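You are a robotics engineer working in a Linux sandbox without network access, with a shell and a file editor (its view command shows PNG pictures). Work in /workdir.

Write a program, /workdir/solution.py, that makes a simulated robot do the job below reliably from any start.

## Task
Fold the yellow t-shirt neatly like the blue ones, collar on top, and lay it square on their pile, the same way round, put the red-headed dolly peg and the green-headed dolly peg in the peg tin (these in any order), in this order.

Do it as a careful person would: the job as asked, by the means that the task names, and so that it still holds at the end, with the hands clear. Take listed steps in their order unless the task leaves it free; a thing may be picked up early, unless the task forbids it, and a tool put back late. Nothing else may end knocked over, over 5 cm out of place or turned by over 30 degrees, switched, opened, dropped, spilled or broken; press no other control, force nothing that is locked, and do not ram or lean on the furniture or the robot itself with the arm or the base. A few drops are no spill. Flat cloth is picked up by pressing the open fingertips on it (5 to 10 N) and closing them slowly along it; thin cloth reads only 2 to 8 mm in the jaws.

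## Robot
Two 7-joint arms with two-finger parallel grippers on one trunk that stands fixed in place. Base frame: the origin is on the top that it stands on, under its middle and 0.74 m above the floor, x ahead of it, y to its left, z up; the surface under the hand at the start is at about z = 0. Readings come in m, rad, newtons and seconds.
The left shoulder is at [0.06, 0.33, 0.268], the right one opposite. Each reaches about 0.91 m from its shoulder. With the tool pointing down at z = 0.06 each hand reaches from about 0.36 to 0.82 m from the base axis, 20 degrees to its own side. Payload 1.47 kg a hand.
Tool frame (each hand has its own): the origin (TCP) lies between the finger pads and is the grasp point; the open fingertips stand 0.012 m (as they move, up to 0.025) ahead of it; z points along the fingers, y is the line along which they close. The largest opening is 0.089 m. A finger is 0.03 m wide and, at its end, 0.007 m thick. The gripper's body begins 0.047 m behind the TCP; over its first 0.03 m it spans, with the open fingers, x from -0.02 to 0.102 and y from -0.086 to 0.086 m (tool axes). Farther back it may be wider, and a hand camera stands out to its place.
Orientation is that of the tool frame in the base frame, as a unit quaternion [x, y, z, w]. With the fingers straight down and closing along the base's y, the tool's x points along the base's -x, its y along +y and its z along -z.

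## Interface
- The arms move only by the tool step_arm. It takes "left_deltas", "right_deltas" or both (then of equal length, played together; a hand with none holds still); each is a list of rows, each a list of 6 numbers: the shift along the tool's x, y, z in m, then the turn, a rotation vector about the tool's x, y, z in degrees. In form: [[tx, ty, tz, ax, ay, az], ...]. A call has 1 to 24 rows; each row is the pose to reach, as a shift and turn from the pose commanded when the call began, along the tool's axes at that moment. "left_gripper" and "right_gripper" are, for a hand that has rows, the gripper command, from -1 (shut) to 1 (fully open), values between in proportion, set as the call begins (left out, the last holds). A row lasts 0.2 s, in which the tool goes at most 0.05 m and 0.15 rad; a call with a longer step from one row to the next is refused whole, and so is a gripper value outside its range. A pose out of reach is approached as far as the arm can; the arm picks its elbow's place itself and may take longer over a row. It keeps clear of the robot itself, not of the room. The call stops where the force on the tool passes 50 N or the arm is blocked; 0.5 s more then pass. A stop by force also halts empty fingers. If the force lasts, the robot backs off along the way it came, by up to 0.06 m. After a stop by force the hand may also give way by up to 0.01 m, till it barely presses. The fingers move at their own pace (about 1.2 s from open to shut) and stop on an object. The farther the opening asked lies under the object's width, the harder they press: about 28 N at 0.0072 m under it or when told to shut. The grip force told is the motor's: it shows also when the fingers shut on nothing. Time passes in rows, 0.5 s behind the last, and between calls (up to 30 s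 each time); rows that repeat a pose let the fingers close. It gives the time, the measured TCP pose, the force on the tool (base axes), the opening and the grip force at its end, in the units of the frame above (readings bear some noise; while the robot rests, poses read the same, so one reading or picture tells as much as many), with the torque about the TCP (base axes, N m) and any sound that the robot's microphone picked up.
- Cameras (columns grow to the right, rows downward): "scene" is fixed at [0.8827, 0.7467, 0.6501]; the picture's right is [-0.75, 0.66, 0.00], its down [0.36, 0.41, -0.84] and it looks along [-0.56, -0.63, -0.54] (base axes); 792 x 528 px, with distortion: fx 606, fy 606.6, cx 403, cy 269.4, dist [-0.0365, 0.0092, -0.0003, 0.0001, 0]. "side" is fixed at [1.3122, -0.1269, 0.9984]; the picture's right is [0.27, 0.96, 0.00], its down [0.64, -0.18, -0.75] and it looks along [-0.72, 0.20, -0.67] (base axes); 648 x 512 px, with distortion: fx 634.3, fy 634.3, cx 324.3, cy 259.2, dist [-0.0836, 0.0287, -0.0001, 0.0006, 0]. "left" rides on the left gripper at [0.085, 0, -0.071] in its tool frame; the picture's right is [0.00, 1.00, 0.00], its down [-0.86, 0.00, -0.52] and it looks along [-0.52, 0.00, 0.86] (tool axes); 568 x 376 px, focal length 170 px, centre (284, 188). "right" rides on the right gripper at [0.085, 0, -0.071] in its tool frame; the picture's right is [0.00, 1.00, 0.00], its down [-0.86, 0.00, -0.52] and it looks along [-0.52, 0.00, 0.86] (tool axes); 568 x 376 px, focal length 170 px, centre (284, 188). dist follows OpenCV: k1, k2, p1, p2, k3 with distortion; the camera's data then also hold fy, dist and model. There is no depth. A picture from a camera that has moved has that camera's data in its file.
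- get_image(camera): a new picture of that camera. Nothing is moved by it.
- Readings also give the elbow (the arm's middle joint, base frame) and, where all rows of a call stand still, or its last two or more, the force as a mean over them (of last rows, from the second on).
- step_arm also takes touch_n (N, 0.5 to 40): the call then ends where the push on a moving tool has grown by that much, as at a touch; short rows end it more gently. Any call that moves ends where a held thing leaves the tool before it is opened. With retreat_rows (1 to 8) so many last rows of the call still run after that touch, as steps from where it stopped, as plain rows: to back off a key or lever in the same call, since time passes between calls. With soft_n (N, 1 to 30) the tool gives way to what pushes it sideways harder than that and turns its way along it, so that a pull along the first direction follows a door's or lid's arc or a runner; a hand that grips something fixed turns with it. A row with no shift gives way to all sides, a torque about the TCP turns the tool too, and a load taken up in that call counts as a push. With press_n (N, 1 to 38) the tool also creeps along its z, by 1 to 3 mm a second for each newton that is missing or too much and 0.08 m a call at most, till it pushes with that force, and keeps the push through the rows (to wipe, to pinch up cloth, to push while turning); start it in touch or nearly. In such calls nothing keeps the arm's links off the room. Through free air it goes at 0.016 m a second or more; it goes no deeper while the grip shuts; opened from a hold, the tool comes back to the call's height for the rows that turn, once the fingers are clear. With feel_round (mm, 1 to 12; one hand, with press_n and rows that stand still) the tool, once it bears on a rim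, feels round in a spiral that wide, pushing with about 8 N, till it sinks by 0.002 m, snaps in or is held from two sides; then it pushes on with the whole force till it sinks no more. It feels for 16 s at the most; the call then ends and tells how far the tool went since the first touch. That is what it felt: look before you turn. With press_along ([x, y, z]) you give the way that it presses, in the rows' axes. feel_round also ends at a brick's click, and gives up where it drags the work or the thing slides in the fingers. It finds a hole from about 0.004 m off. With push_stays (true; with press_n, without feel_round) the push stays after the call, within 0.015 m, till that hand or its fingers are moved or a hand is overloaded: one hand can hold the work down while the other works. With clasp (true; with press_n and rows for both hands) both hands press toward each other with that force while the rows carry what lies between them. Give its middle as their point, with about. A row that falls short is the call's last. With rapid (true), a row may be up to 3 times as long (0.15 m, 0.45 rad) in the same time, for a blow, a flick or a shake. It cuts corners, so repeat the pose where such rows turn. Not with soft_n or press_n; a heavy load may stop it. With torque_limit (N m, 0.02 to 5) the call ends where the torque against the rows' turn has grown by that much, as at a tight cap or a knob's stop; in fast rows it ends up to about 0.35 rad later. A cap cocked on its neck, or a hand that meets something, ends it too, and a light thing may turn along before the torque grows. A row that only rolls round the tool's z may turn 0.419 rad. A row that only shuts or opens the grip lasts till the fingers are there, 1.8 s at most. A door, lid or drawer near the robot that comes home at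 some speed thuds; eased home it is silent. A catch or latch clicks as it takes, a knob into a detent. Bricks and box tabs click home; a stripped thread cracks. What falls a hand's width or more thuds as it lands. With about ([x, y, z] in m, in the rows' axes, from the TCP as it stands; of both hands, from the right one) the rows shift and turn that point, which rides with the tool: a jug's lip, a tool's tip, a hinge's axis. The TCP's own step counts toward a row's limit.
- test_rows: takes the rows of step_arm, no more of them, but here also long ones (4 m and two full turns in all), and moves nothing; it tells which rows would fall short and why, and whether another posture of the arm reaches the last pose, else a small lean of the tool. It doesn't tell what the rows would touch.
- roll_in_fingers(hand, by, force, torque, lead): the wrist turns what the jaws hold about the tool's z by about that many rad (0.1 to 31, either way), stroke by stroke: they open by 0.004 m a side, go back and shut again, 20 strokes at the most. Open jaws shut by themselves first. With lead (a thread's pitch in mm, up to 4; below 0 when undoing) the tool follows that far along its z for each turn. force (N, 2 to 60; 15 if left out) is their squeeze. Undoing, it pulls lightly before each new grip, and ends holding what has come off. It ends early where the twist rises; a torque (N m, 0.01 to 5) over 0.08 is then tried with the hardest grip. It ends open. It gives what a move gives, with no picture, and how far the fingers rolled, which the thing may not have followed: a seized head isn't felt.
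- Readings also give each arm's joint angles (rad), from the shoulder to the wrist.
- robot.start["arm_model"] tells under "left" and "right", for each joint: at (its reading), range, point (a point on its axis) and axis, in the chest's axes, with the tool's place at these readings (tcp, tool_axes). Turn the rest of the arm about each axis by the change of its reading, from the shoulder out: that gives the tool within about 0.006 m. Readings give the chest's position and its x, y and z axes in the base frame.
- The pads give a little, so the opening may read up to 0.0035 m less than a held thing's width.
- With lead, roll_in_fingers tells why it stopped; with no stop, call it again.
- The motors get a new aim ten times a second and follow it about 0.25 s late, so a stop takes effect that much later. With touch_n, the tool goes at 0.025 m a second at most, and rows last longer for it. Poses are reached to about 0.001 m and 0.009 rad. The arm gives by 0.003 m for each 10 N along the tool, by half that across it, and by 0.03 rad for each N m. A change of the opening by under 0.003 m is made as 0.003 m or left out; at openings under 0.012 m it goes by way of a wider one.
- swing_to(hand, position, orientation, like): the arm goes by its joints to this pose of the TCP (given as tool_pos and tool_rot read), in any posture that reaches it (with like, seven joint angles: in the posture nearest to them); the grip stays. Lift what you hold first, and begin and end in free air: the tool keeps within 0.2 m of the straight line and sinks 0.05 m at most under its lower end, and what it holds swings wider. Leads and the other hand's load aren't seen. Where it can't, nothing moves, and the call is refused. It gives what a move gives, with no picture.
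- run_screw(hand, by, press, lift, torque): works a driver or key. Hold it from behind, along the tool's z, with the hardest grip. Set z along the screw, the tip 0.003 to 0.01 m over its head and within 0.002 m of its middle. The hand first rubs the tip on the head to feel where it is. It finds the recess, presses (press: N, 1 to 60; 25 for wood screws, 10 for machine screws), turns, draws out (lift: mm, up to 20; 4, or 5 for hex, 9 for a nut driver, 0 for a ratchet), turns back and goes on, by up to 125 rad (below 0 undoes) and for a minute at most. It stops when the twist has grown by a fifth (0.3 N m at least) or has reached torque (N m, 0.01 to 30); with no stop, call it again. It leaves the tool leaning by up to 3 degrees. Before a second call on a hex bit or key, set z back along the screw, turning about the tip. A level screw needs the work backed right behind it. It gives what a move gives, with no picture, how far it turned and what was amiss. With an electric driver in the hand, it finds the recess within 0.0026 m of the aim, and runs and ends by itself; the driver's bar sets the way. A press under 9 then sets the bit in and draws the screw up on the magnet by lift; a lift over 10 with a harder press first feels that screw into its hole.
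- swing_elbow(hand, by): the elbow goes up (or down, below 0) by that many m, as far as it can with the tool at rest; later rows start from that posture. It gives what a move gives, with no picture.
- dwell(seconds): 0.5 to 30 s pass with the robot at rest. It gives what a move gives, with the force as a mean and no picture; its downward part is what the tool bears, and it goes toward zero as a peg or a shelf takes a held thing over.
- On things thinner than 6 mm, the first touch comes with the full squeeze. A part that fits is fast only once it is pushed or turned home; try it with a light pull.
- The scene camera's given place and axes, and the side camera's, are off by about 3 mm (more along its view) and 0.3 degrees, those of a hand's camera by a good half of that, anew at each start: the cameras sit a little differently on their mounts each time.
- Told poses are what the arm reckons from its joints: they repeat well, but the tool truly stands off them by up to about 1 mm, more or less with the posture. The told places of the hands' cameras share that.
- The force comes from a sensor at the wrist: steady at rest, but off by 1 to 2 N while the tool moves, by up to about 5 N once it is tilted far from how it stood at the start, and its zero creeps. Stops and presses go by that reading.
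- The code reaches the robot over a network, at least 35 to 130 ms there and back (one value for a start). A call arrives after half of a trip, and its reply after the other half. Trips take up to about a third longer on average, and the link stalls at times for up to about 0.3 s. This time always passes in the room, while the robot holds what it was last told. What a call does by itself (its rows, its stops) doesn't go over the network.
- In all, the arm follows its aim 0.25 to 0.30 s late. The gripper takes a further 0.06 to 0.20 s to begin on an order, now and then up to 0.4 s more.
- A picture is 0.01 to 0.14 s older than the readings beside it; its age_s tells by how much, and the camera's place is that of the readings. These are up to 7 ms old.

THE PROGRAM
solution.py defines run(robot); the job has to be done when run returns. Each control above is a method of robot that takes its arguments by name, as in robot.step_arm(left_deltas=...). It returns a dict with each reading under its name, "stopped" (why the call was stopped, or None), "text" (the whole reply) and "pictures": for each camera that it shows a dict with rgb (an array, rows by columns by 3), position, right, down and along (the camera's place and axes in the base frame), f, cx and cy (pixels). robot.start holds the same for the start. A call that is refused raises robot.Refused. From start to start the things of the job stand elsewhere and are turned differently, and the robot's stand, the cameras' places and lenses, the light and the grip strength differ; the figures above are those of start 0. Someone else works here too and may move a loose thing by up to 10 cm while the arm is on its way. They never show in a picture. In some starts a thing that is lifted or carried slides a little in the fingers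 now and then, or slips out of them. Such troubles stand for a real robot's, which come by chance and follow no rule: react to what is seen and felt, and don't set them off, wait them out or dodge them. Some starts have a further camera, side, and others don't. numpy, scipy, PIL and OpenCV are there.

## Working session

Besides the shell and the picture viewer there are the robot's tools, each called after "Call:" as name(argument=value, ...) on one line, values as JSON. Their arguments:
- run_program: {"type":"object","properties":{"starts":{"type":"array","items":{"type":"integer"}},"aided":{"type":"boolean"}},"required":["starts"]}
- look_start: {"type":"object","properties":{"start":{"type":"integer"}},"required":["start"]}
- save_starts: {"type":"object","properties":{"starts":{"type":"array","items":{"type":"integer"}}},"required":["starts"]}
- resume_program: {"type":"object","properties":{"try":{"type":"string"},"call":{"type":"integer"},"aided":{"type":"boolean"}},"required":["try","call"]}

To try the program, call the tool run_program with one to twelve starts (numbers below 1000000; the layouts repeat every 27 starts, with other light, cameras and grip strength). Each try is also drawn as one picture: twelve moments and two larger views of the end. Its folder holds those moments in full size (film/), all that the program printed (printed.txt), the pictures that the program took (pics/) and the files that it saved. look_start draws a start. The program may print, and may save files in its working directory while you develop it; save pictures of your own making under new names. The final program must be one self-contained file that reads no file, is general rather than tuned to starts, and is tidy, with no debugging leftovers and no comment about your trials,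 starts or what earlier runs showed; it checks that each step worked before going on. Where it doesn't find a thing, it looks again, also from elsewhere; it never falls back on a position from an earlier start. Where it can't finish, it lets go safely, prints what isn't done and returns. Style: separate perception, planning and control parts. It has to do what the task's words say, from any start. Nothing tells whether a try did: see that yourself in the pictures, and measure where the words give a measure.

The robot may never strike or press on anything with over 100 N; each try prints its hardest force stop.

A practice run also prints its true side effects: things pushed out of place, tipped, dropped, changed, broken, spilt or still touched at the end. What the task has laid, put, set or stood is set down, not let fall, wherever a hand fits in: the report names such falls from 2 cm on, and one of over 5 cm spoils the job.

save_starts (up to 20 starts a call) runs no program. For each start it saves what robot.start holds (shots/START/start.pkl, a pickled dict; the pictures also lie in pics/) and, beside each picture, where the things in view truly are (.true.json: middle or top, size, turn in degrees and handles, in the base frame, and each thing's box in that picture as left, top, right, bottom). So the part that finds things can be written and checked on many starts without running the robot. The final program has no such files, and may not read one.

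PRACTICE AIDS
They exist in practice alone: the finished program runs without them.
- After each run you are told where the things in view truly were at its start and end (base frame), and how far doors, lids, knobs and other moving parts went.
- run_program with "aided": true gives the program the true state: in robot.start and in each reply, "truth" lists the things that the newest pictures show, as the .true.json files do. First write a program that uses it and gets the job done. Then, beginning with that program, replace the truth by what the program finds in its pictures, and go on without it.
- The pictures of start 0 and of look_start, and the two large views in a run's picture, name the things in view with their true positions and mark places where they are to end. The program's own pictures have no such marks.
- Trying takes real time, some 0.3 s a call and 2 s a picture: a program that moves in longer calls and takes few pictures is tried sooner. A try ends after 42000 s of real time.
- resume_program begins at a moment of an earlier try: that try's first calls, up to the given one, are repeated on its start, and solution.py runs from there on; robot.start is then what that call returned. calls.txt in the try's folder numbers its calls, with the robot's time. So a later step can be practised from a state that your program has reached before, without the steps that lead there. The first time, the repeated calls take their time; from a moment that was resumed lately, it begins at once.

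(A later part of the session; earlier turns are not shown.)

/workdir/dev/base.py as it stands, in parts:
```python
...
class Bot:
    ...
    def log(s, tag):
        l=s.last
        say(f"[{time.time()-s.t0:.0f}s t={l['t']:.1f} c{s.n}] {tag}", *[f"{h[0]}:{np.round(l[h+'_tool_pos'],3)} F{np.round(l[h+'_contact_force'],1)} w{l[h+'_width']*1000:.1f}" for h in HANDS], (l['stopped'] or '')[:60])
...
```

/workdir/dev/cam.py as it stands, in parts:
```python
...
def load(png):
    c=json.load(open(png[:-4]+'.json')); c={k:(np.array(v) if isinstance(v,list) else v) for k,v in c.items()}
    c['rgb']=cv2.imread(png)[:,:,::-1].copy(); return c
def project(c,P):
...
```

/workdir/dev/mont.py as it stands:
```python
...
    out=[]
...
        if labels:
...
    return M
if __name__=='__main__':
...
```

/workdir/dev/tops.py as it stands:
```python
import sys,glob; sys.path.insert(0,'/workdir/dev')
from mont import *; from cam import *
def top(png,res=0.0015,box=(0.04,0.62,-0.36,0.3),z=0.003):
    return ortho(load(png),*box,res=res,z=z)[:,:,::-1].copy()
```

View /workdir/tmp/a.png

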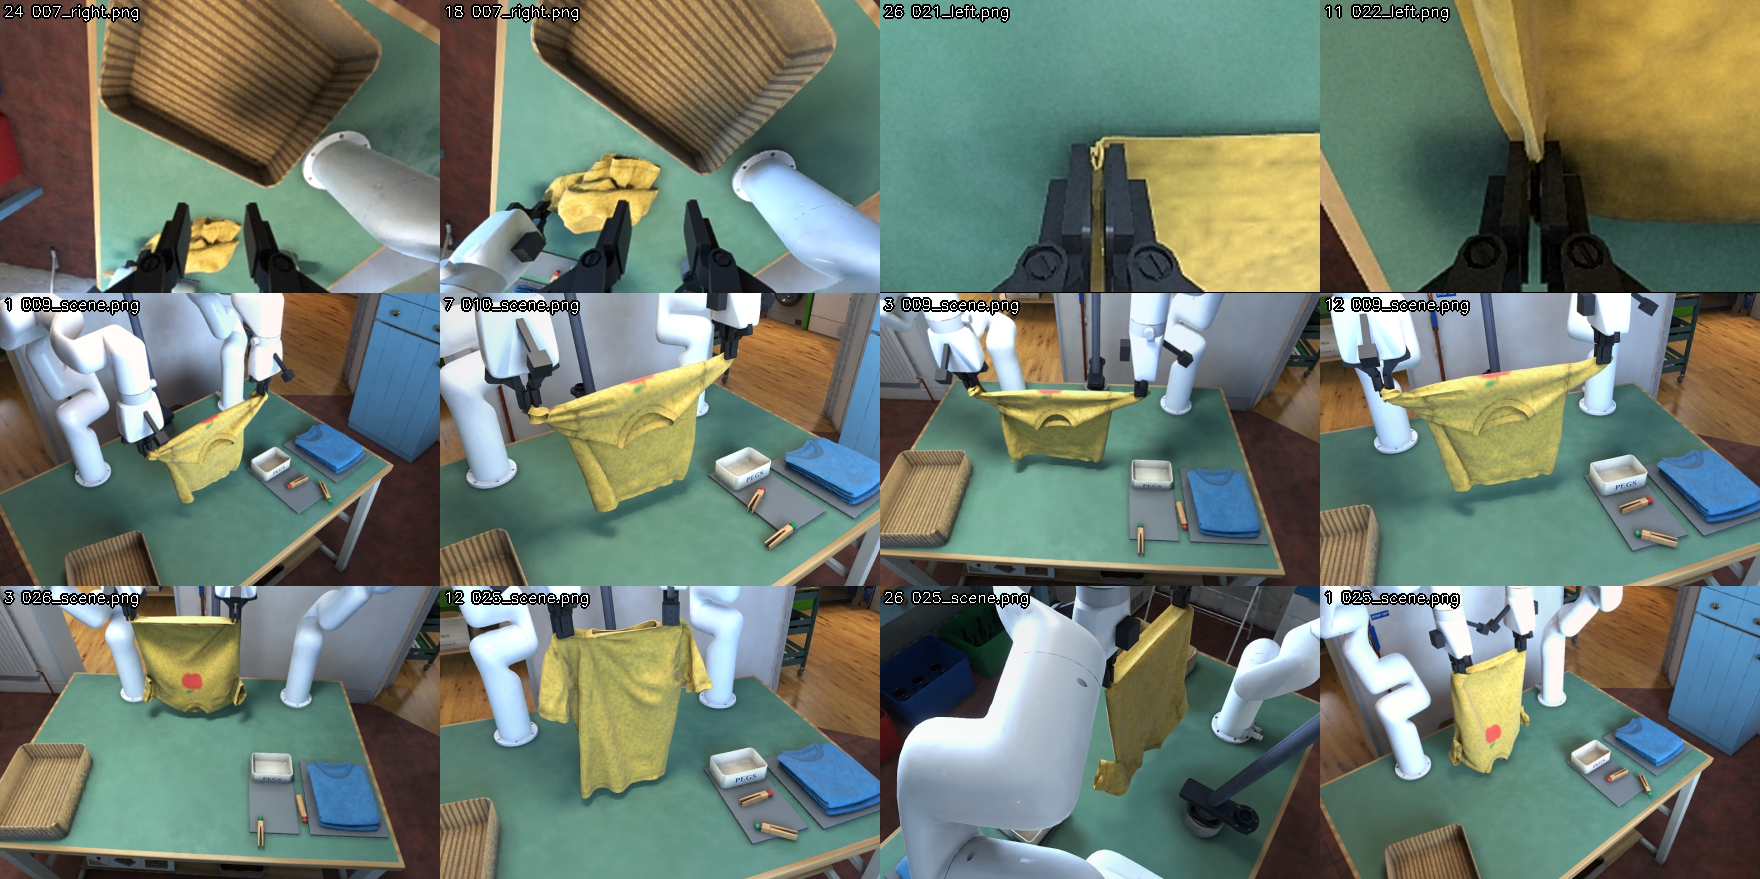

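```bash
cd /workdir
python3 - <<'E'
import sys; sys.path.insert(0,'dev')
from tops import *
rows={}
def samp(c,P):
    u,v=project(c,np.array(P,float)); H,W=c['rgb'].shape[:2]
    ok=(u>2)&(v>2)&(u<W-3)&(v<(H-3 if 'dist' in c else 210))
    if ok.sum()<len(P)*0.7: return None
    return np.median(c['rgb'][v[ok].astype(int),u[ok].astype(int)].astype(float),0)
rng=np.random.default_rng(0)
def box(c,s,z,n=200): return np.c_[c[0]+rng.uniform(-s,s,n),c[1]+rng.uniform(-s,s,n),np.full(n,z)]
for i in range(40):
    th={t['name']:t for f in sorted(glob.glob(f'shots/{i}/pics/*.true.json')) for t in json.load(open(f))['things'] if 'centre' in t}
    for cam in ('left','right','scene','side'):
        try: c=load(f'shots/{i}/pics/000_{cam}.png')
        except: print('no',i,cam); continue
        pb=np.array(th['peg board']['centre'])
        tab=samp(c,box(pb+[0,-0.17,0],0.05,0))
        if tab is None or tab[1]<tab[0]*1.15: continue
        L=lambda x:np.log([x[0]/x[1],x[2]/x[1],x[1]])
        rows.setdefault('table',[]).append(L(tab))
        for n,p in (('shirt',box(th['yellow t-shirt']['centre'],0.03,0.06)),('blue',box(th['folded blue t-shirt']['centre'],0.05,0.05)),('basket',box(pb+[0,-0.69,0],0.04,0.02)),('board',box(pb+[0.06,0,0],0.05,0.008)),('tin',box(pb+[-0.078,0,0],0.02,0.04))):
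            x=samp(c,p)
            if x is not None: rows.setdefault(n,[]).append(L(x+1)-L(tab)); rows.setdefault(n+'_abs',[]).append(L(x+1))
for n,r in rows.items():
    r=np.array(r); print(n,len(r),*[np.percentile(r[:,k],[3,15,50,85,97]).round(2) for k in range(3)])
E
```

```text
Traceback (most recent call last):
  File "<stdin>", line 16, in <module>
KeyError: 'peg board'
```

```bash
cd /workdir; python3 - <<'E'
import sys; sys.path.insert(0,'dev')
from tops import *
rows={}
def samp(c,P):
    u,v=project(c,np.array(P,float)); H,W=c['rgb'].shape[:2]
    ok=(u>2)&(v>2)&(u<W-3)&(v<(H-3 if 'dist' in c else 210))
    if ok.sum()<len(P)*0.7: return None
    return np.median(c['rgb'][v[ok].astype(int),u[ok].astype(int)].astype(float),0)
rng=np.random.default_rng(0)
def box(c,s,z,n=200): return np.c_[c[0]+rng.uniform(-s,s,n),c[1]+rng.uniform(-s,s,n),np.full(n,z)]
for i in range(40):
    th={t['name']:t for f in sorted(glob.glob(f'shots/{i}/pics/*.true.json')) for t in json.load(open(f))['things'] if 'centre' in t}
    if 'peg board' not in th: print('skip',i); continue
    for cam in ('left','right','scene','side'):
        try: c=load(f'shots/{i}/pics/000_{cam}.png')
        except: print('no',i,cam); continue
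        pb=np.array(th['peg board']['centre'])
        tab=samp(c,box(pb+[0,-0.17,0],0.05,0))
        if tab is None or tab[1]<tab[0]*1.15: continue
        L=lambda x:np.log([x[0]/x[1],x[2]/x[1],x[1]])
        rows.setdefault('table',[]).append(L(tab))
        for n,p in (('shirt',box(th['yellow t-shirt']['centre'],0.03,0.06)),('blue',box(th['folded blue t-shirt']['centre'],0.05,0.05)),('basket',box(pb+[0,-0.69,0],0.04,0.02)),('board',box(pb+[0.06,0,0],0.05,0.008)),('tin',box(pb+[-0.078,0,0],0.02,0.04))):
            x=samp(c,p)
            if x is not None: rows.setdefault(n,[]).append(L(x+1)-L(tab)); rows.setdefault(n+'_abs',[]).append(L(x+1))
for n,r in rows.items():
    r=np.array(r); print(n,len(r),*[np.percentile(r[:,k],[3,15,50,85,97]).round(2) for k in range(3)])
E
```

```text
skip 19
table 156 [-0.48 -0.41 -0.36 -0.31 -0.26] [-0.18 -0.14 -0.1  -0.06 -0.02] [4.65 4.85 5.06 5.22 5.31]
blue 129 [-0.47 -0.38 -0.29 -0.18 -0.07] [0.22 0.41 0.47 0.52 0.56] [-0.44 -0.2  -0.1   0.05  0.25]
blue_abs 129 [-0.87 -0.76 -0.65 -0.53 -0.42] [0.11 0.3  0.37 0.42 0.46] [4.45 4.73 4.96 5.18 5.36]
board 145 [0.22 0.25 0.28 0.31 0.33] [0.11 0.14 0.16 0.19 0.21] [-0.19 -0.14 -0.07  0.01  0.12]
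board_abs 145 [-0.17 -0.12 -0.08 -0.03 -0.01] [-0.01  0.02  0.06  0.11  0.13] [4.58 4.76 4.98 5.16 5.28]
tin 154 [0.29 0.34 0.39 0.42 0.47] [-0.05 -0.02  0.01  0.06  0.12] [0.   0.12 0.25 0.38 0.49]
tin_abs 154 [-0.04 -0.01  0.02  0.05  0.08] [-0.15 -0.12 -0.08 -0.03  0.  ] [4.94 5.12 5.3  5.47 5.55]
shirt 138 [0.43 0.47 0.51 0.55 0.57] [-0.7  -0.65 -0.58 -0.53 -0.49] [-0.5  -0.29 -0.05  0.17  0.27]
shirt_abs 138 [0.05 0.09 0.14 0.2  0.23] [-0.78 -0.75 -0.68 -0.63 -0.6 ] [4.48 4.69 5.   5.22 5.36]
basket 96 [0.46 0.51 0.57 0.61 0.66] [-0.32 -0.28 -0.22 -0.18 -0.14] [-0.56 -0.38 -0.22 -0.13 -0.05]
basket_abs 96 [0.12 0.15 0.21 0.26 0.29] [-0.43 -0.4  -0.33 -0.26 -0.19] [4.35 4.56 4.82 5.04 5.14]
```

```bash
cd /workdir; ls; ls dev runs | head -100; cat dev/base.py
```

```text
dev
pics
runs
shots
solution.py
start0
tmp
dev:
base.py
base0.py
cam.py
e1.py
e2.py
e3.py
e4.py
layouts.py
mock.py
mont.py
tops.py
variants.py

runs:
003_start0
004_start0
004_start1
004_start12
004_start7
005_start3
006_start0
006_start1
006_start11
006_start12
006_start16
006_start18
006_start20
006_start23
006_start24
006_start26
006_start3
006_start7
import numpy as np, cv2, time, pickle, json
from scipy.spatial.transform import Rotation as Rot

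DOWN = np.diag([-1., 1., -1.])
SH = {'left': np.array([0.06, 0.33]), 'right': np.array([0.06, -0.33])}
HANDS=('left','right')
LOG = open('log.txt', 'w')
def say(*a): print(*a, file=LOG, flush=True)
def unit(v): v=np.asarray(v,float); return v/np.linalg.norm(v)
def ang(v): return float(np.degrees(np.arctan2(v[1],v[0])))
def dirn(a): return np.array([np.cos(np.radians(a)),np.sin(np.radians(a))])
def P(xy, z, yaw, lean=(0,0)): return np.array([xy[0],xy[1],z,yaw,lean[0],lean[1]],float)
def rot_of(q): return (Rot.from_rotvec([q[5],-q[4],0],degrees=True)*Rot.from_euler('z',q[3],degrees=True)).as_matrix()@DOWN
def wrap(h,q):
    q=np.array(q,float); b=ang(q[:2]-SH[h]); q[3]=b+(q[3]-b)%360; return q
def opening(w): return float(np.clip(2*w/0.089-1,-1,1))

class Bot:
    def __init__(s, robot):
        s.r = robot; s.last = robot.start; s.n = 0; s.t0=time.time()
    def pose(s, h):
        return np.array(s.last[h+'_tool_pos']), Rot.from_quat(s.last[h+'_tool_rot']).as_matrix()
    def q(s,h):
        p,R=s.pose(h); z=R[:,2]; n=np.hypot(z[0],z[1])
        lean=z[:2]/max(n,1e-9)*np.degrees(np.arctan2(n,-z[2]))
        R2=Rot.from_rotvec([lean[1],-lean[0],0],degrees=True).as_matrix().T@R@DOWN
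        yaw=ang(R2[:,0]); j7=np.degrees(s.last[h+'_joint angles'][6])*(1 if h=='left' else -1)
        guess=ang(p[:2]-SH[h])+180+j7
        yaw+=360*round((guess-yaw)/360)
        return np.r_[p,yaw,lean]
    def log(s, tag):
        l=s.last
        say(f"[{time.time()-s.t0:.0f}s t={l['t']:.1f} c{s.n}] {tag}", *[f"{h[0]}:{np.round(l[h+'_tool_pos'],3)} F{np.round(l[h+'_contact_force'],1)} w{l[h+'_width']*1000:.1f}" for h in HANDS], (l['stopped'] or '')[:60])
    def rows(s, h, Q):
        p0,R0 = s.pose(h)
        return [list(map(float,np.r_[R0.T@(q[:3]-p0), np.degrees(Rot.from_matrix(R0.T@rot_of(q)).as_rotvec())])) for q in Q]
    def plan(s, goals, step=0.045, turn=0.14):
        ways={h:[s.q(h)]+[wrap(h,q) for q in (g if isinstance(g,list) else [g])] for h,g in goals.items()}
        paths={h:[] for h in ways}
        for k in range(len(next(iter(ways.values())))-1):
            n=1
            st=step[k] if isinstance(step,list) else step
            for w in ways.values():
                d=w[k+1]-w[k]
                n=max(n,int(np.ceil(np.linalg.norm(d[:3])/st)),int(np.ceil(np.radians(np.linalg.norm(d[3:])*(1.2 if np.linalg.norm(d[4:])>5 and abs(d[3])>5 else 1))/turn)))
            for h,w in ways.items(): paths[h]+=[w[k]+(w[k+1]-w[k])*i/n for i in range(1,n+1)]
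        return paths
    def play(s, paths, grip=None, tag='play', **kw):
        n = len(next(iter(paths.values())))
        for i in range(0,n,24):
            a = {h+'_deltas': s.rows(h,Q[i:i+24]) for h,Q in paths.items()}
            for h in paths:
                g = grip.get(h) if isinstance(grip,dict) else grip
                if g is not None: a[h+'_gripper']=opening(g)
            s.last = s.r.step_arm(**a, **kw); s.n+=1; s.log(tag)
            if s.last['stopped']: break
            if 'press_n' not in kw and max(np.linalg.norm(s.pose(h)[0]-Q[min(i+23,n-1)][:3]) for h,Q in paths.items())>0.008:
                say('   SHORT:',[t for t in s.last['text'].split('\n') if not t.startswith(('left_','right_','chest','t:'))], s.last['left_joint angles'], s.last['right_joint angles']); 
        return s.last
    def go(s, goals, step=0.045, grip=None, hold=0, tag='go', **kw):
        if kw.get('rapid'): paths=s.plan(goals,step,0.4)
        else: paths=s.plan(goals,step)
        for h in paths: paths[h]+=[paths[h][-1]]*hold
        return s.play(paths,grip,tag,**kw)
    def still(s, hands, n=1, grip=None, tag='still', **kw):
        return s.play({h:[s.q(h)]*n for h in hands},grip,tag,**kw)
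    def shot(s, cam, tag=''):
        if cam not in s.r.start['pictures'] and cam=='side' and not getattr(s,'side',False): cam='scene'
        r = s.r.get_image(camera=cam); s.n+=1
        s.rep=r
        t=things(r).get('yellow t-shirt')
        if t: s.shirt=t
        say(f'   c{s.n} shot {cam} {tag}',{k:t[k] for k in ('own_corners','neck','lies_open','top_z')} if t else '')
        return r['pictures'][cam]
def things(rep):
    T=rep.get('truth',[]); T=T if isinstance(T,list) else T['things']
    out={}
    for t in T:
        if 'centre' in t and (t['name'] not in out or t['centre'][2]>out[t['name']]['centre'][2]): out[t['name']]=t
    return out
```

```bash
cd /workdir; cat dev/e4.py; cat dev/cam.py; cat dev/tops.py; cat dev/mont.py; cat dev/layouts.py
```

```text
def pinch(b,goals,w,force=7,pre=None):
    up={h:q+[0,0,0.035,0,0,0] for h,q in goals.items()}
    if pre: b.go({h:pre[h]+[goals[h]] for h in goals},grip=w,tag='approach')
    else: b.go({h:[up[h],goals[h]] for h in goals},grip=w,tag='approach')
    b.still(list(goals),3,press_n=force,tag='press')
    b.still(list(goals),1,grip=0,press_n=force,tag='close')
def look(b,yc,tag):
    b.go({'right':P((0.27,yc),0.36,180,(15,0)),'left':P((0.35,yc+0.33),0.3,180)},grip=0.089,step=0.1,rapid=True,tag='look')
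    b.shot('right',tag); b.shot('scene',tag)
def run(robot):
    b=Bot(robot); L=layout_of(robot); T=things(robot.start); y=T['yellow t-shirt']; b.side='side' in robot.start['pictures']
    V={0:('a','hemx',.04,'t'),1:('a','hemx',.03,'r'),3:('a','hemy',.04,'t'),7:('a','collar',.03,'t'),11:('a','hemx',.04,'r'),12:('a','shoulder',.03,'t'),
       16:('a','collar',.04,'r'),18:('b','hemx',.04,'t'),20:('b','hemy',.04,'r'),23:('a','shoulder',.04,'r'),24:('a','hemx',.05,'t'),26:('a','hemy',.03,'r')}[L]
    say('layout',L,V)
    yc=max(T['peg board']['centre'][1]-0.31,-0.07) if V[0]=='a' else T['peg board']['centre'][1]-0.31
    A=np.array(y['own_corners'][2][:2]);B=np.array(y['own_corners'][3][:2]); cen=np.array(y['centre'][:2])
    da,db=unit(A-cen),unit(B-cen)
    yawA=ang(da)-90; yawB=ang(db)+(180 if V[3]=='t' else 90)
    gA=A-0.02*da+0.008*dirn(ang(da)+90); gB=B-0.015*db
    if L in (18,24):
        b.go({'left':P(gB+0.08*db,0.2,yawB),'right':P((0.3,-0.3),0.25,yawA)},grip=0.04,step=0.1,rapid=True)
        pinch(b,{'left':P(gB,0.031,yawB)},0.04,pre={'left':[P(gB+0.05*db,0.045,yawB)]})
        gB=gB+0.15*db
        b.go({'left':P(gB,0.04,yawB)},step=0.03,tag='drag')
        b.shot('right','dragged'); y=b.shirt
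        A=np.array(y['own_corners'][2][:2]); cen=np.array(y['centre'][:2]); da=unit(A-cen); yawA=ang(da)-90; gA=A-0.02*da+0.008*dirn(ang(da)+90)
        pinch(b,{'right':P(gA,0.031,yawA)},0.04)
    else:
        b.go({'left':P(gB+0.08*db,0.2,yawB),'right':P(gA+0.0*da,0.2,yawA)},grip=0.04,step=0.1,rapid=True)
        pinch(b,{'left':P(gB,0.031,yawB),'right':P(gA,0.031,yawA)},0.04,pre={'left':[P(gB+0.05*db,0.045,yawB)],'right':[P(gA+0.005*da,0.06,yawA)]})
    yl=270 if V[3]=='t' else 180
    x0=0.42 if V[0]=='a' else 0.33
    b.go({'left':[P(gB+0.02*db,0.17,yawB),P((x0,yc+0.17),0.36,yl)],'right':[P(gA+[0.01,0],0.17,yawA),P((x0,yc-0.17),0.36,180)]},tag='lift')
    b.go({'left':P((x0,yc+0.24),0.36,yl),'right':P((x0,yc-0.24),0.36,180)},step=0.01,touch_n=2.0,tag='stretch')
    b.shot('scene','hang')
    yL,yR=b.q('left')[1]-0.004,b.q('right')[1]+0.004
    if V[0]=='a': W=[(0.58,0.33,15,0),(0.53,0.27,10,0),(0.33,0.10,0,0),(0.24,0.07,0,0.02)]
    else: W=[(0.24,0.33,0,0),(0.26,0.27,0,0),(0.42,0.11,0,0),(0.48,0.09,0,0.03)]
    b.go({'left':[P((x,yL-i),z,yl,(l,0)) for x,z,l,i in W],'right':[P((x,yR+i),z,180,(l,0)) for x,z,l,i in W]},tag='lay')
    up=[0,0,0.12,0,0,0]
    b.play({h:[b.q(h)]*3+[b.q(h)+np.array(up)*k/3 for k in (1,2,3)] for h in HANDS},grip=0.04,tag='release')
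    look(b,yc,'S1')
    y=b.shirt; C=np.array(y['own_corners'])[:,:2]; N=np.array(y['neck'][:2]); w=V[2]
    if V[1].startswith('hem'):
        Hr,Hl=sorted(C[:2],key=lambda p:p[1]); e=unit(Hl-Hr); out=np.array([e[1],-e[0]])
        if out@((Hl+Hr)/2-N)<0: out=-out
        if V[1]=='hemx':
            gl=Hl-0.017*e-(w/2)*out; gr=Hr+0.017*e-(w/2)*out; yl=ang(e)+180; yr=ang(e); Yl,Yr=270,90
        else:
            gl=Hl-(w/2)*e-0.017*out; gr=Hr+(w/2)*e-0.017*out; yl=yr=ang(e)+90; Yl=Yr=180
        if V[1]=='hemx': yl,yr,Yl,Yr=yr,yl,90,270
        b.go({'left':P(gl,0.12,yl),'right':P(gr,0.12,yr)},grip=w,step=0.1,rapid=True)
        pinch(b,{'left':P(gl,0.031,yl),'right':P(gr,0.031,yr)},w)
        b.shot('left','held');b.shot('right','held')
        d=np.linalg.norm(gl-gr)/2; m=(gl+gr)/2
        xl=m[0]-0.12 if V[0]=='a' else m[0]
        b.go({'left':[P((xl,yc+d),0.3,Yl),P((0.25,yc+d),0.45,Yl)],'right':[P((xl,yc-d),0.3,Yr),P((0.25,yc-d),0.45,Yr)]},tag='lift')
        b.go({'left':P((0.25,yc+0.17),0.45,Yl),'right':P((0.25,yc-0.17),0.45,Yr)},step=0.01,touch_n=1.5,tag='stretch')
        b.shot('scene','hang2')
        yL,yR=b.q('left')[1]-0.004,b.q('right')[1]+0.004
        W=[(0.10,0.43),(0.14,0.38),(0.44,0.09),(0.51,0.035)]
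        b.go({'left':[P((x,yL),z,Yl) for x,z in W],'right':[P((x,yR),z,Yr) for x,z in W]},tag='lay')
        b.play({h:[b.q(h)]*3+[b.q(h)+np.array(up)*k/3 for k in (1,2,3)] for h in HANDS},grip=w,tag='release')
    elif V[1]=='collar':
        g=N-[w/2+0.008,0]
        b.go({'right':P(g,0.12,270)},grip=w,step=0.1,rapid=True)
        pinch(b,{'right':P(g,0.034,270)},w,force=5)
        b.shot('right','held')
        xc=(C[2,0]+C[3,0])/2; r=g[0]-xc
        b.go({'right':[P((xc+r*np.cos(a),g[1]),0.035+0.7*r*np.sin(a),270) for a in np.radians([45,90,135,180])]},step=0.03,tag='flip')
        b.shot('scene','flip')
        b.play({h:[b.q(h)]*3+[b.q(h)+np.array(up)*k/3 for k in (1,2,3)] for h in ['right']},grip=w,tag='release')
    else:
        gl=N+[-w/2-0.018,0.095]; gr=N+[-w/2-0.018,-0.095]
        b.go({'left':P(gl,0.12,250),'right':P(gr,0.12,110)},grip=w,step=0.1,rapid=True)
        pinch(b,{'left':P(gl,0.034,250),'right':P(gr,0.034,110)},w,force=5)
        b.shot('left','held');b.shot('right','held')
        b.go({'left':P((0.42,yc+0.1),0.44,250),'right':P((0.42,yc-0.1),0.44,110)},tag='lift')
        b.shot('scene','hang2')
        W=[(0.56,0.42,20),(0.52,0.36,15),(0.24,0.09,0),(0.16,0.035,0)]
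        b.go({'left':[P((x,yc+0.1),z,250,(l,0)) for x,z,l in W],'right':[P((x,yc-0.1),z,110,(l,0)) for x,z,l in W]},tag='lay')
        b.play({h:[b.q(h)]*3+[b.q(h)+np.array(up)*k/3 for k in (1,2,3)] for h in HANDS},grip=w,tag='release')
    look(b,yc,'S2')
import numpy as np, cv2, json, pickle
def load(png):
    c=json.load(open(png[:-4]+'.json')); c={k:(np.array(v) if isinstance(v,list) else v) for k,v in c.items()}
    c['rgb']=cv2.imread(png)[:,:,::-1].copy(); return c
def project(c,P):
    d=P-c['position']; z=d@c['along']; zz=np.maximum(z,1e-6); x=d@c['right']/zz; y=d@c['down']/zz
    r2=x*x+y*y
    if 'dist' in c:
        k1,k2,p1,p2,k3=c['dist']; f=1+k1*r2+k2*r2*r2+k3*r2**3
        x,y=x*f+2*p1*x*y+p2*(r2+2*x*x), y*f+p1*(r2+2*y*y)+2*p2*x*y
    u=c['f']*x+c['cx']; v=c.get('fy',c['f'])*y+c['cy']
    bad=(z<0.01)|(r2>(1.5 if 'dist' in c else 9))
    return np.where(bad,-1e4,u),np.where(bad,-1e4,v)
def ortho(c,x0=-0.1,x1=0.8,y0=-0.7,y1=0.75,res=0.002,z=0.):
    X,Y=np.meshgrid(np.arange(x0,x1,res),np.arange(y0,y1,res),indexing='ij')
    u,v=project(c,np.stack([X,Y,np.full_like(X,z)],-1))
    return cv2.remap(c['rgb'],u.astype('f4'),v.astype('f4'),cv2.INTER_LINEAR)
import sys,glob; sys.path.insert(0,'/workdir/dev')
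from mont import *; from cam import *
def top(png,res=0.0015,box=(0.04,0.62,-0.36,0.3),z=0.003):
    return ortho(load(png),*box,res=res,z=z)[:,:,::-1].copy()
import cv2, numpy as np, sys
def montage(ims, cols, w=None, labels=None):
    out=[]
    for i,im in enumerate(ims):
        if isinstance(im,str): im=cv2.imread(im)
        if im is None: im=np.zeros((100,150,3),np.uint8)
        if im.ndim==2: im=cv2.cvtColor(im,cv2.COLOR_GRAY2BGR)
        if w: im=cv2.resize(im,(w,int(im.shape[0]*w/im.shape[1])),interpolation=cv2.INTER_AREA if w<im.shape[1] else cv2.INTER_CUBIC)
        im=im.copy()
        if labels:
            cv2.putText(im,str(labels[i]),(3,16),0,0.5,(0,0,0),3);cv2.putText(im,str(labels[i]),(3,16),0,0.5,(255,255,255),1)
        out.append(im)
    H=max(o.shape[0] for o in out);W=max(o.shape[1] for o in out)
    rows=(len(out)+cols-1)//cols
    M=np.zeros((H*rows,W*cols,3),np.uint8)
    for i,o in enumerate(out):
        M[(i//cols)*H:(i//cols)*H+o.shape[0],(i%cols)*W:(i%cols)*W+o.shape[1]]=o
    return M
if __name__=='__main__':
    cv2.imwrite(sys.argv[1],montage(sys.argv[4:],int(sys.argv[2]),int(sys.argv[3]) or None,[s.split('/')[-1] for s in sys.argv[4:]]))
LAYOUTS= {0: [0.316, -0.126, 0.306, -0.213], 1: [0.424, -0.191, 0.382, -0.267], 2: [0.242, -0.102, 0.214, -0.185], 3: [0.316, -0.238, 0.307, -0.325], 4: [0.345, -0.257, 0.304, -0.334], 5: [0.242, -0.19, 0.192, -0.261], 6: [0.284, -0.137, 0.246, -0.216], 7: [0.433, -0.224, 0.441, -0.311], 8: [0.41, -0.223, 0.367, -0.299], 9: [0.257, -0.143, 0.209, -0.216], 10: [0.297, -0.102, 0.254, -0.178], 11: [0.202, -0.002, 0.19, -0.088], 12: [0.425, -0.161, 0.436, -0.247], 13: [0.333, -0.14, 0.32, -0.226], 14: [0.412, -0.185, 0.402, -0.272], 15: [0.327, -0.177, 0.328, -0.264], 16: [0.233, -0.073, 0.229, -0.16], 17: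 [0.41, -0.171, 0.387, -0.255], 18: [0.27, -0.176, 0.251, -0.262], 19: [0.307, -0.222, 0.264, -0.298], 20: [0.275, -0.12, 0.274, -0.207], 21: [0.426, -0.224, 0.382, -0.299], 22: [0.307, -0.18, 0.273, -0.26], 23: [0.337, -0.196, 0.281, -0.263], 24: [0.18, -0.033, 0.148, -0.114], 25: [0.255, -0.184, 0.202, -0.254], 26: [0.303, -0.112, 0.3, -0.199]}
def layout_of(robot):
    t=things(robot.start)['yellow t-shirt']; v=np.r_[t['centre'][:2],t['neck'][:2]]
    return min(LAYOUTS,key=lambda k:np.linalg.norm(v-LAYOUTS[k]))
```

```bash
cd /workdir; cat dev/mock.py; cat runs/006_start26/calls.txt; ls runs/006_start26 runs/006_start26/pics
```

```text
"""Kinematic stand-in for dry runs: checks row limits, crude reach and arm clearance."""
import numpy as np, pickle, json, glob, sys, os, copy
from scipy.spatial.transform import Rotation as Rot
class Refused(Exception): pass
SH={'left':np.array([0.06,0.33,0.268]),'right':np.array([0.06,-0.33,0.268])}
def skeleton(h,p,R):
    z=R[:,2]; w7=p-0.247*z; d=w7-SH[h]; rad=d-(d@z)*z; rad/=np.linalg.norm(rad)
    hor=np.r_[d[:2],0]; hor/=np.linalg.norm(hor)
    rad=hor-(hor@z)*z; rad/=np.linalg.norm(rad)
    W=w7-0.076*rad; d=W-SH[h]; D=np.linalg.norm(d); a,b=0.2977,0.3512
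    x=np.clip((a*a-b*b+D*D)/(2*D),-a,a); u=d/D; up=np.array([0,0,1.])-u[2]*u; up/=np.linalg.norm(up)
    E=SH[h]+x*u+np.sqrt(a*a-x*x)*up
    S=[(E+(W-E)*t,0.055) for t in np.linspace(0,1,7)]+[(w7,0.05),(p-0.2*z,0.045),(p-0.16*z,0.045)]
    S+=[(p+R@v,r) for v,r in (([0,0.03,-0.11],0.04),([0,-0.03,-0.11],0.04),([0,0.045,-0.06],0.02),([0,-0.045,-0.06],0.02),([0.085,0,-0.075],0.025),([-0.045,0,-0.11],0.02),([0,0,0],0.022))]
    return S,D
class Mock:
    Refused=Refused
    def __init__(s,n,truth=None):
        s.start=pickle.load(open(f'/workdir/shots/{n}/start.pkl','rb'))
        s.start['truth']=[t for f in glob.glob(f'/workdir/shots/{n}/pics/*.true.json') for t in json.load(open(f))['things']]
        s.st={k:v for k,v in s.start.items()}; s.truth=truth; s.calls=0; s.shots=0
    def step_arm(s,**a):
        s.calls+=1; st=dict(s.st); st['pictures']={}; st['stopped']=None; st['text']=''
        H=[h for h in SH if h+'_deltas' in a]; n=len(a[H[0]+'_deltas']); assert 1<=n<=24 and all(len(a[h+'_deltas'])==n for h in H)
        k=3 if a.get('rapid') else 1
        base={h:(np.array(st[h+'_tool_pos']),Rot.from_quat(st[h+'_tool_rot']).as_matrix()) for h in SH}; cur=dict(base); worst=(9,0); bad=set()
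        for i in range(n):
            for h in H:
                r=np.array(a[h+'_deltas'][i]); p=base[h][0]+base[h][1]@r[:3]; R=base[h][1]@Rot.from_rotvec(r[3:],degrees=True).as_matrix()
                if np.linalg.norm(p-cur[h][0])>0.05*k+1e-6 or Rot.from_matrix(cur[h][1].T@R).magnitude()>0.15*k+1e-6: raise Refused(f'row {i} too long {np.linalg.norm(p-cur[h][0])} {Rot.from_matrix(cur[h][1].T@R).magnitude()}')
                bear=lambda p:np.arctan2(p[1]-SH[h][1],p[0]-SH[h][0])
                dy=Rot.from_matrix(R@cur[h][1].T).as_rotvec()[2]-(bear(p)-bear(cur[h][0]))
                J=list(st[h+'_joint angles']); J[6]+=dy*(1 if h=='left' else -1); st[h+'_joint angles']=J
                if abs(J[6])>3.0: bad.add(h+' j7')
                cur[h]=(p,R); D=skeleton(h,p,R)[1]
                if D>0.635: bad.add(f'{h} far')
                if D<0.115: bad.add(f'{h} near')
            A,B=skeleton('left',*cur['left'])[0],skeleton('right',*cur['right'])[0]
            c=min(np.linalg.norm(p-q)-r-t for p,r in A for q,t in B); worst=min(worst,(c,i))
        if worst[0]<0.02 or bad: print(f'  call {s.calls}: clearance {worst[0]:.3f} row {worst[1]}',bad,{h:cur[h][0].round(2) for h in H})
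        for h in H:
            st[h+'_tool_pos']=list(cur[h][0]); st[h+'_tool_rot']=list(Rot.from_matrix(cur[h][1]).as_quat())
            if h+'_gripper' in a:
                assert -1<=a[h+'_gripper']<=1; st[h+'_width']=max(0.004,(a[h+'_gripper']+1)/2*0.089)
        st['t']+=0.2*n+0.6; s.st=st; return st
    def get_image(s,camera):
        s.shots+=1; r=dict(s.st); r['pictures']={camera:s.start['pictures'][camera]}
        r['truth']=s.truth(s) if s.truth else s.start['truth']; return r
    def dwell(s,seconds): return s.st
    def test_rows(s,**a): return {'text':'every row is in reach'}
def flat(xn,xh,yc,xs):
    return [{'name':'yellow t-shirt','centre':[0.3,yc,0],'own_corners':[[xh,yc+0.14,0],[xh,yc-0.14,0],[xs,yc-0.22,0],[xs,yc+0.22,0]],'neck':[xn,yc,0],'lies_open':1,'top_z':0.01}]
def dry(starts,truth,path='/workdir/solution.py'):
    os.makedirs('/workdir/tmp/dry',exist_ok=True); os.chdir('/workdir/tmp/dry')
    for n in starts:
        g={}; exec(compile(open(path).read(),path,'exec'),g); m=Mock(n,truth); print('start',n); g['run'](m); print('  t',round(m.st['t'],1))
1 3.1 s step_arm
2 5.5 s step_arm
3 6.7 s step_arm
4 12.3 s step_arm
5 15.1 s step_arm
6 17.3 s step_arm
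7 17.3 s get_image
8 21.0 s step_arm
9 23.6 s step_arm
10 25.6 s step_arm
11 25.6 s get_image
12 25.7 s get_image
13 27.3 s step_arm
14 29.3 s step_arm
15 30.5 s step_arm
16 36.1 s step_arm
17 36.1 s get_image
18 36.2 s get_image
19 39.2 s step_arm
20 40.3 s step_arm
21 40.3 s get_image
22 44.7 s step_arm
23 47.9 s step_arm
24 49.5 s step_arm
25 49.5 s get_image
26 49.6 s get_image
runs/006_start26:
calls.txt
film
film.png
log.txt
pics
printed.txt
solution.py

runs/006_start26/pics:
000_left.json
000_left.png
000_right.json
000_right.png
000_scene.json
000_scene.png
000_side.json
000_side.png
009_scene.json
009_scene.png
014_right.json
014_right.png
015_scene.json
015_scene.png
021_left.json
021_left.png
022_right.json
022_right.png
025_scene.json
025_scene.png
030_right.json
030_right.png
031_scene.json
031_scene.png
```

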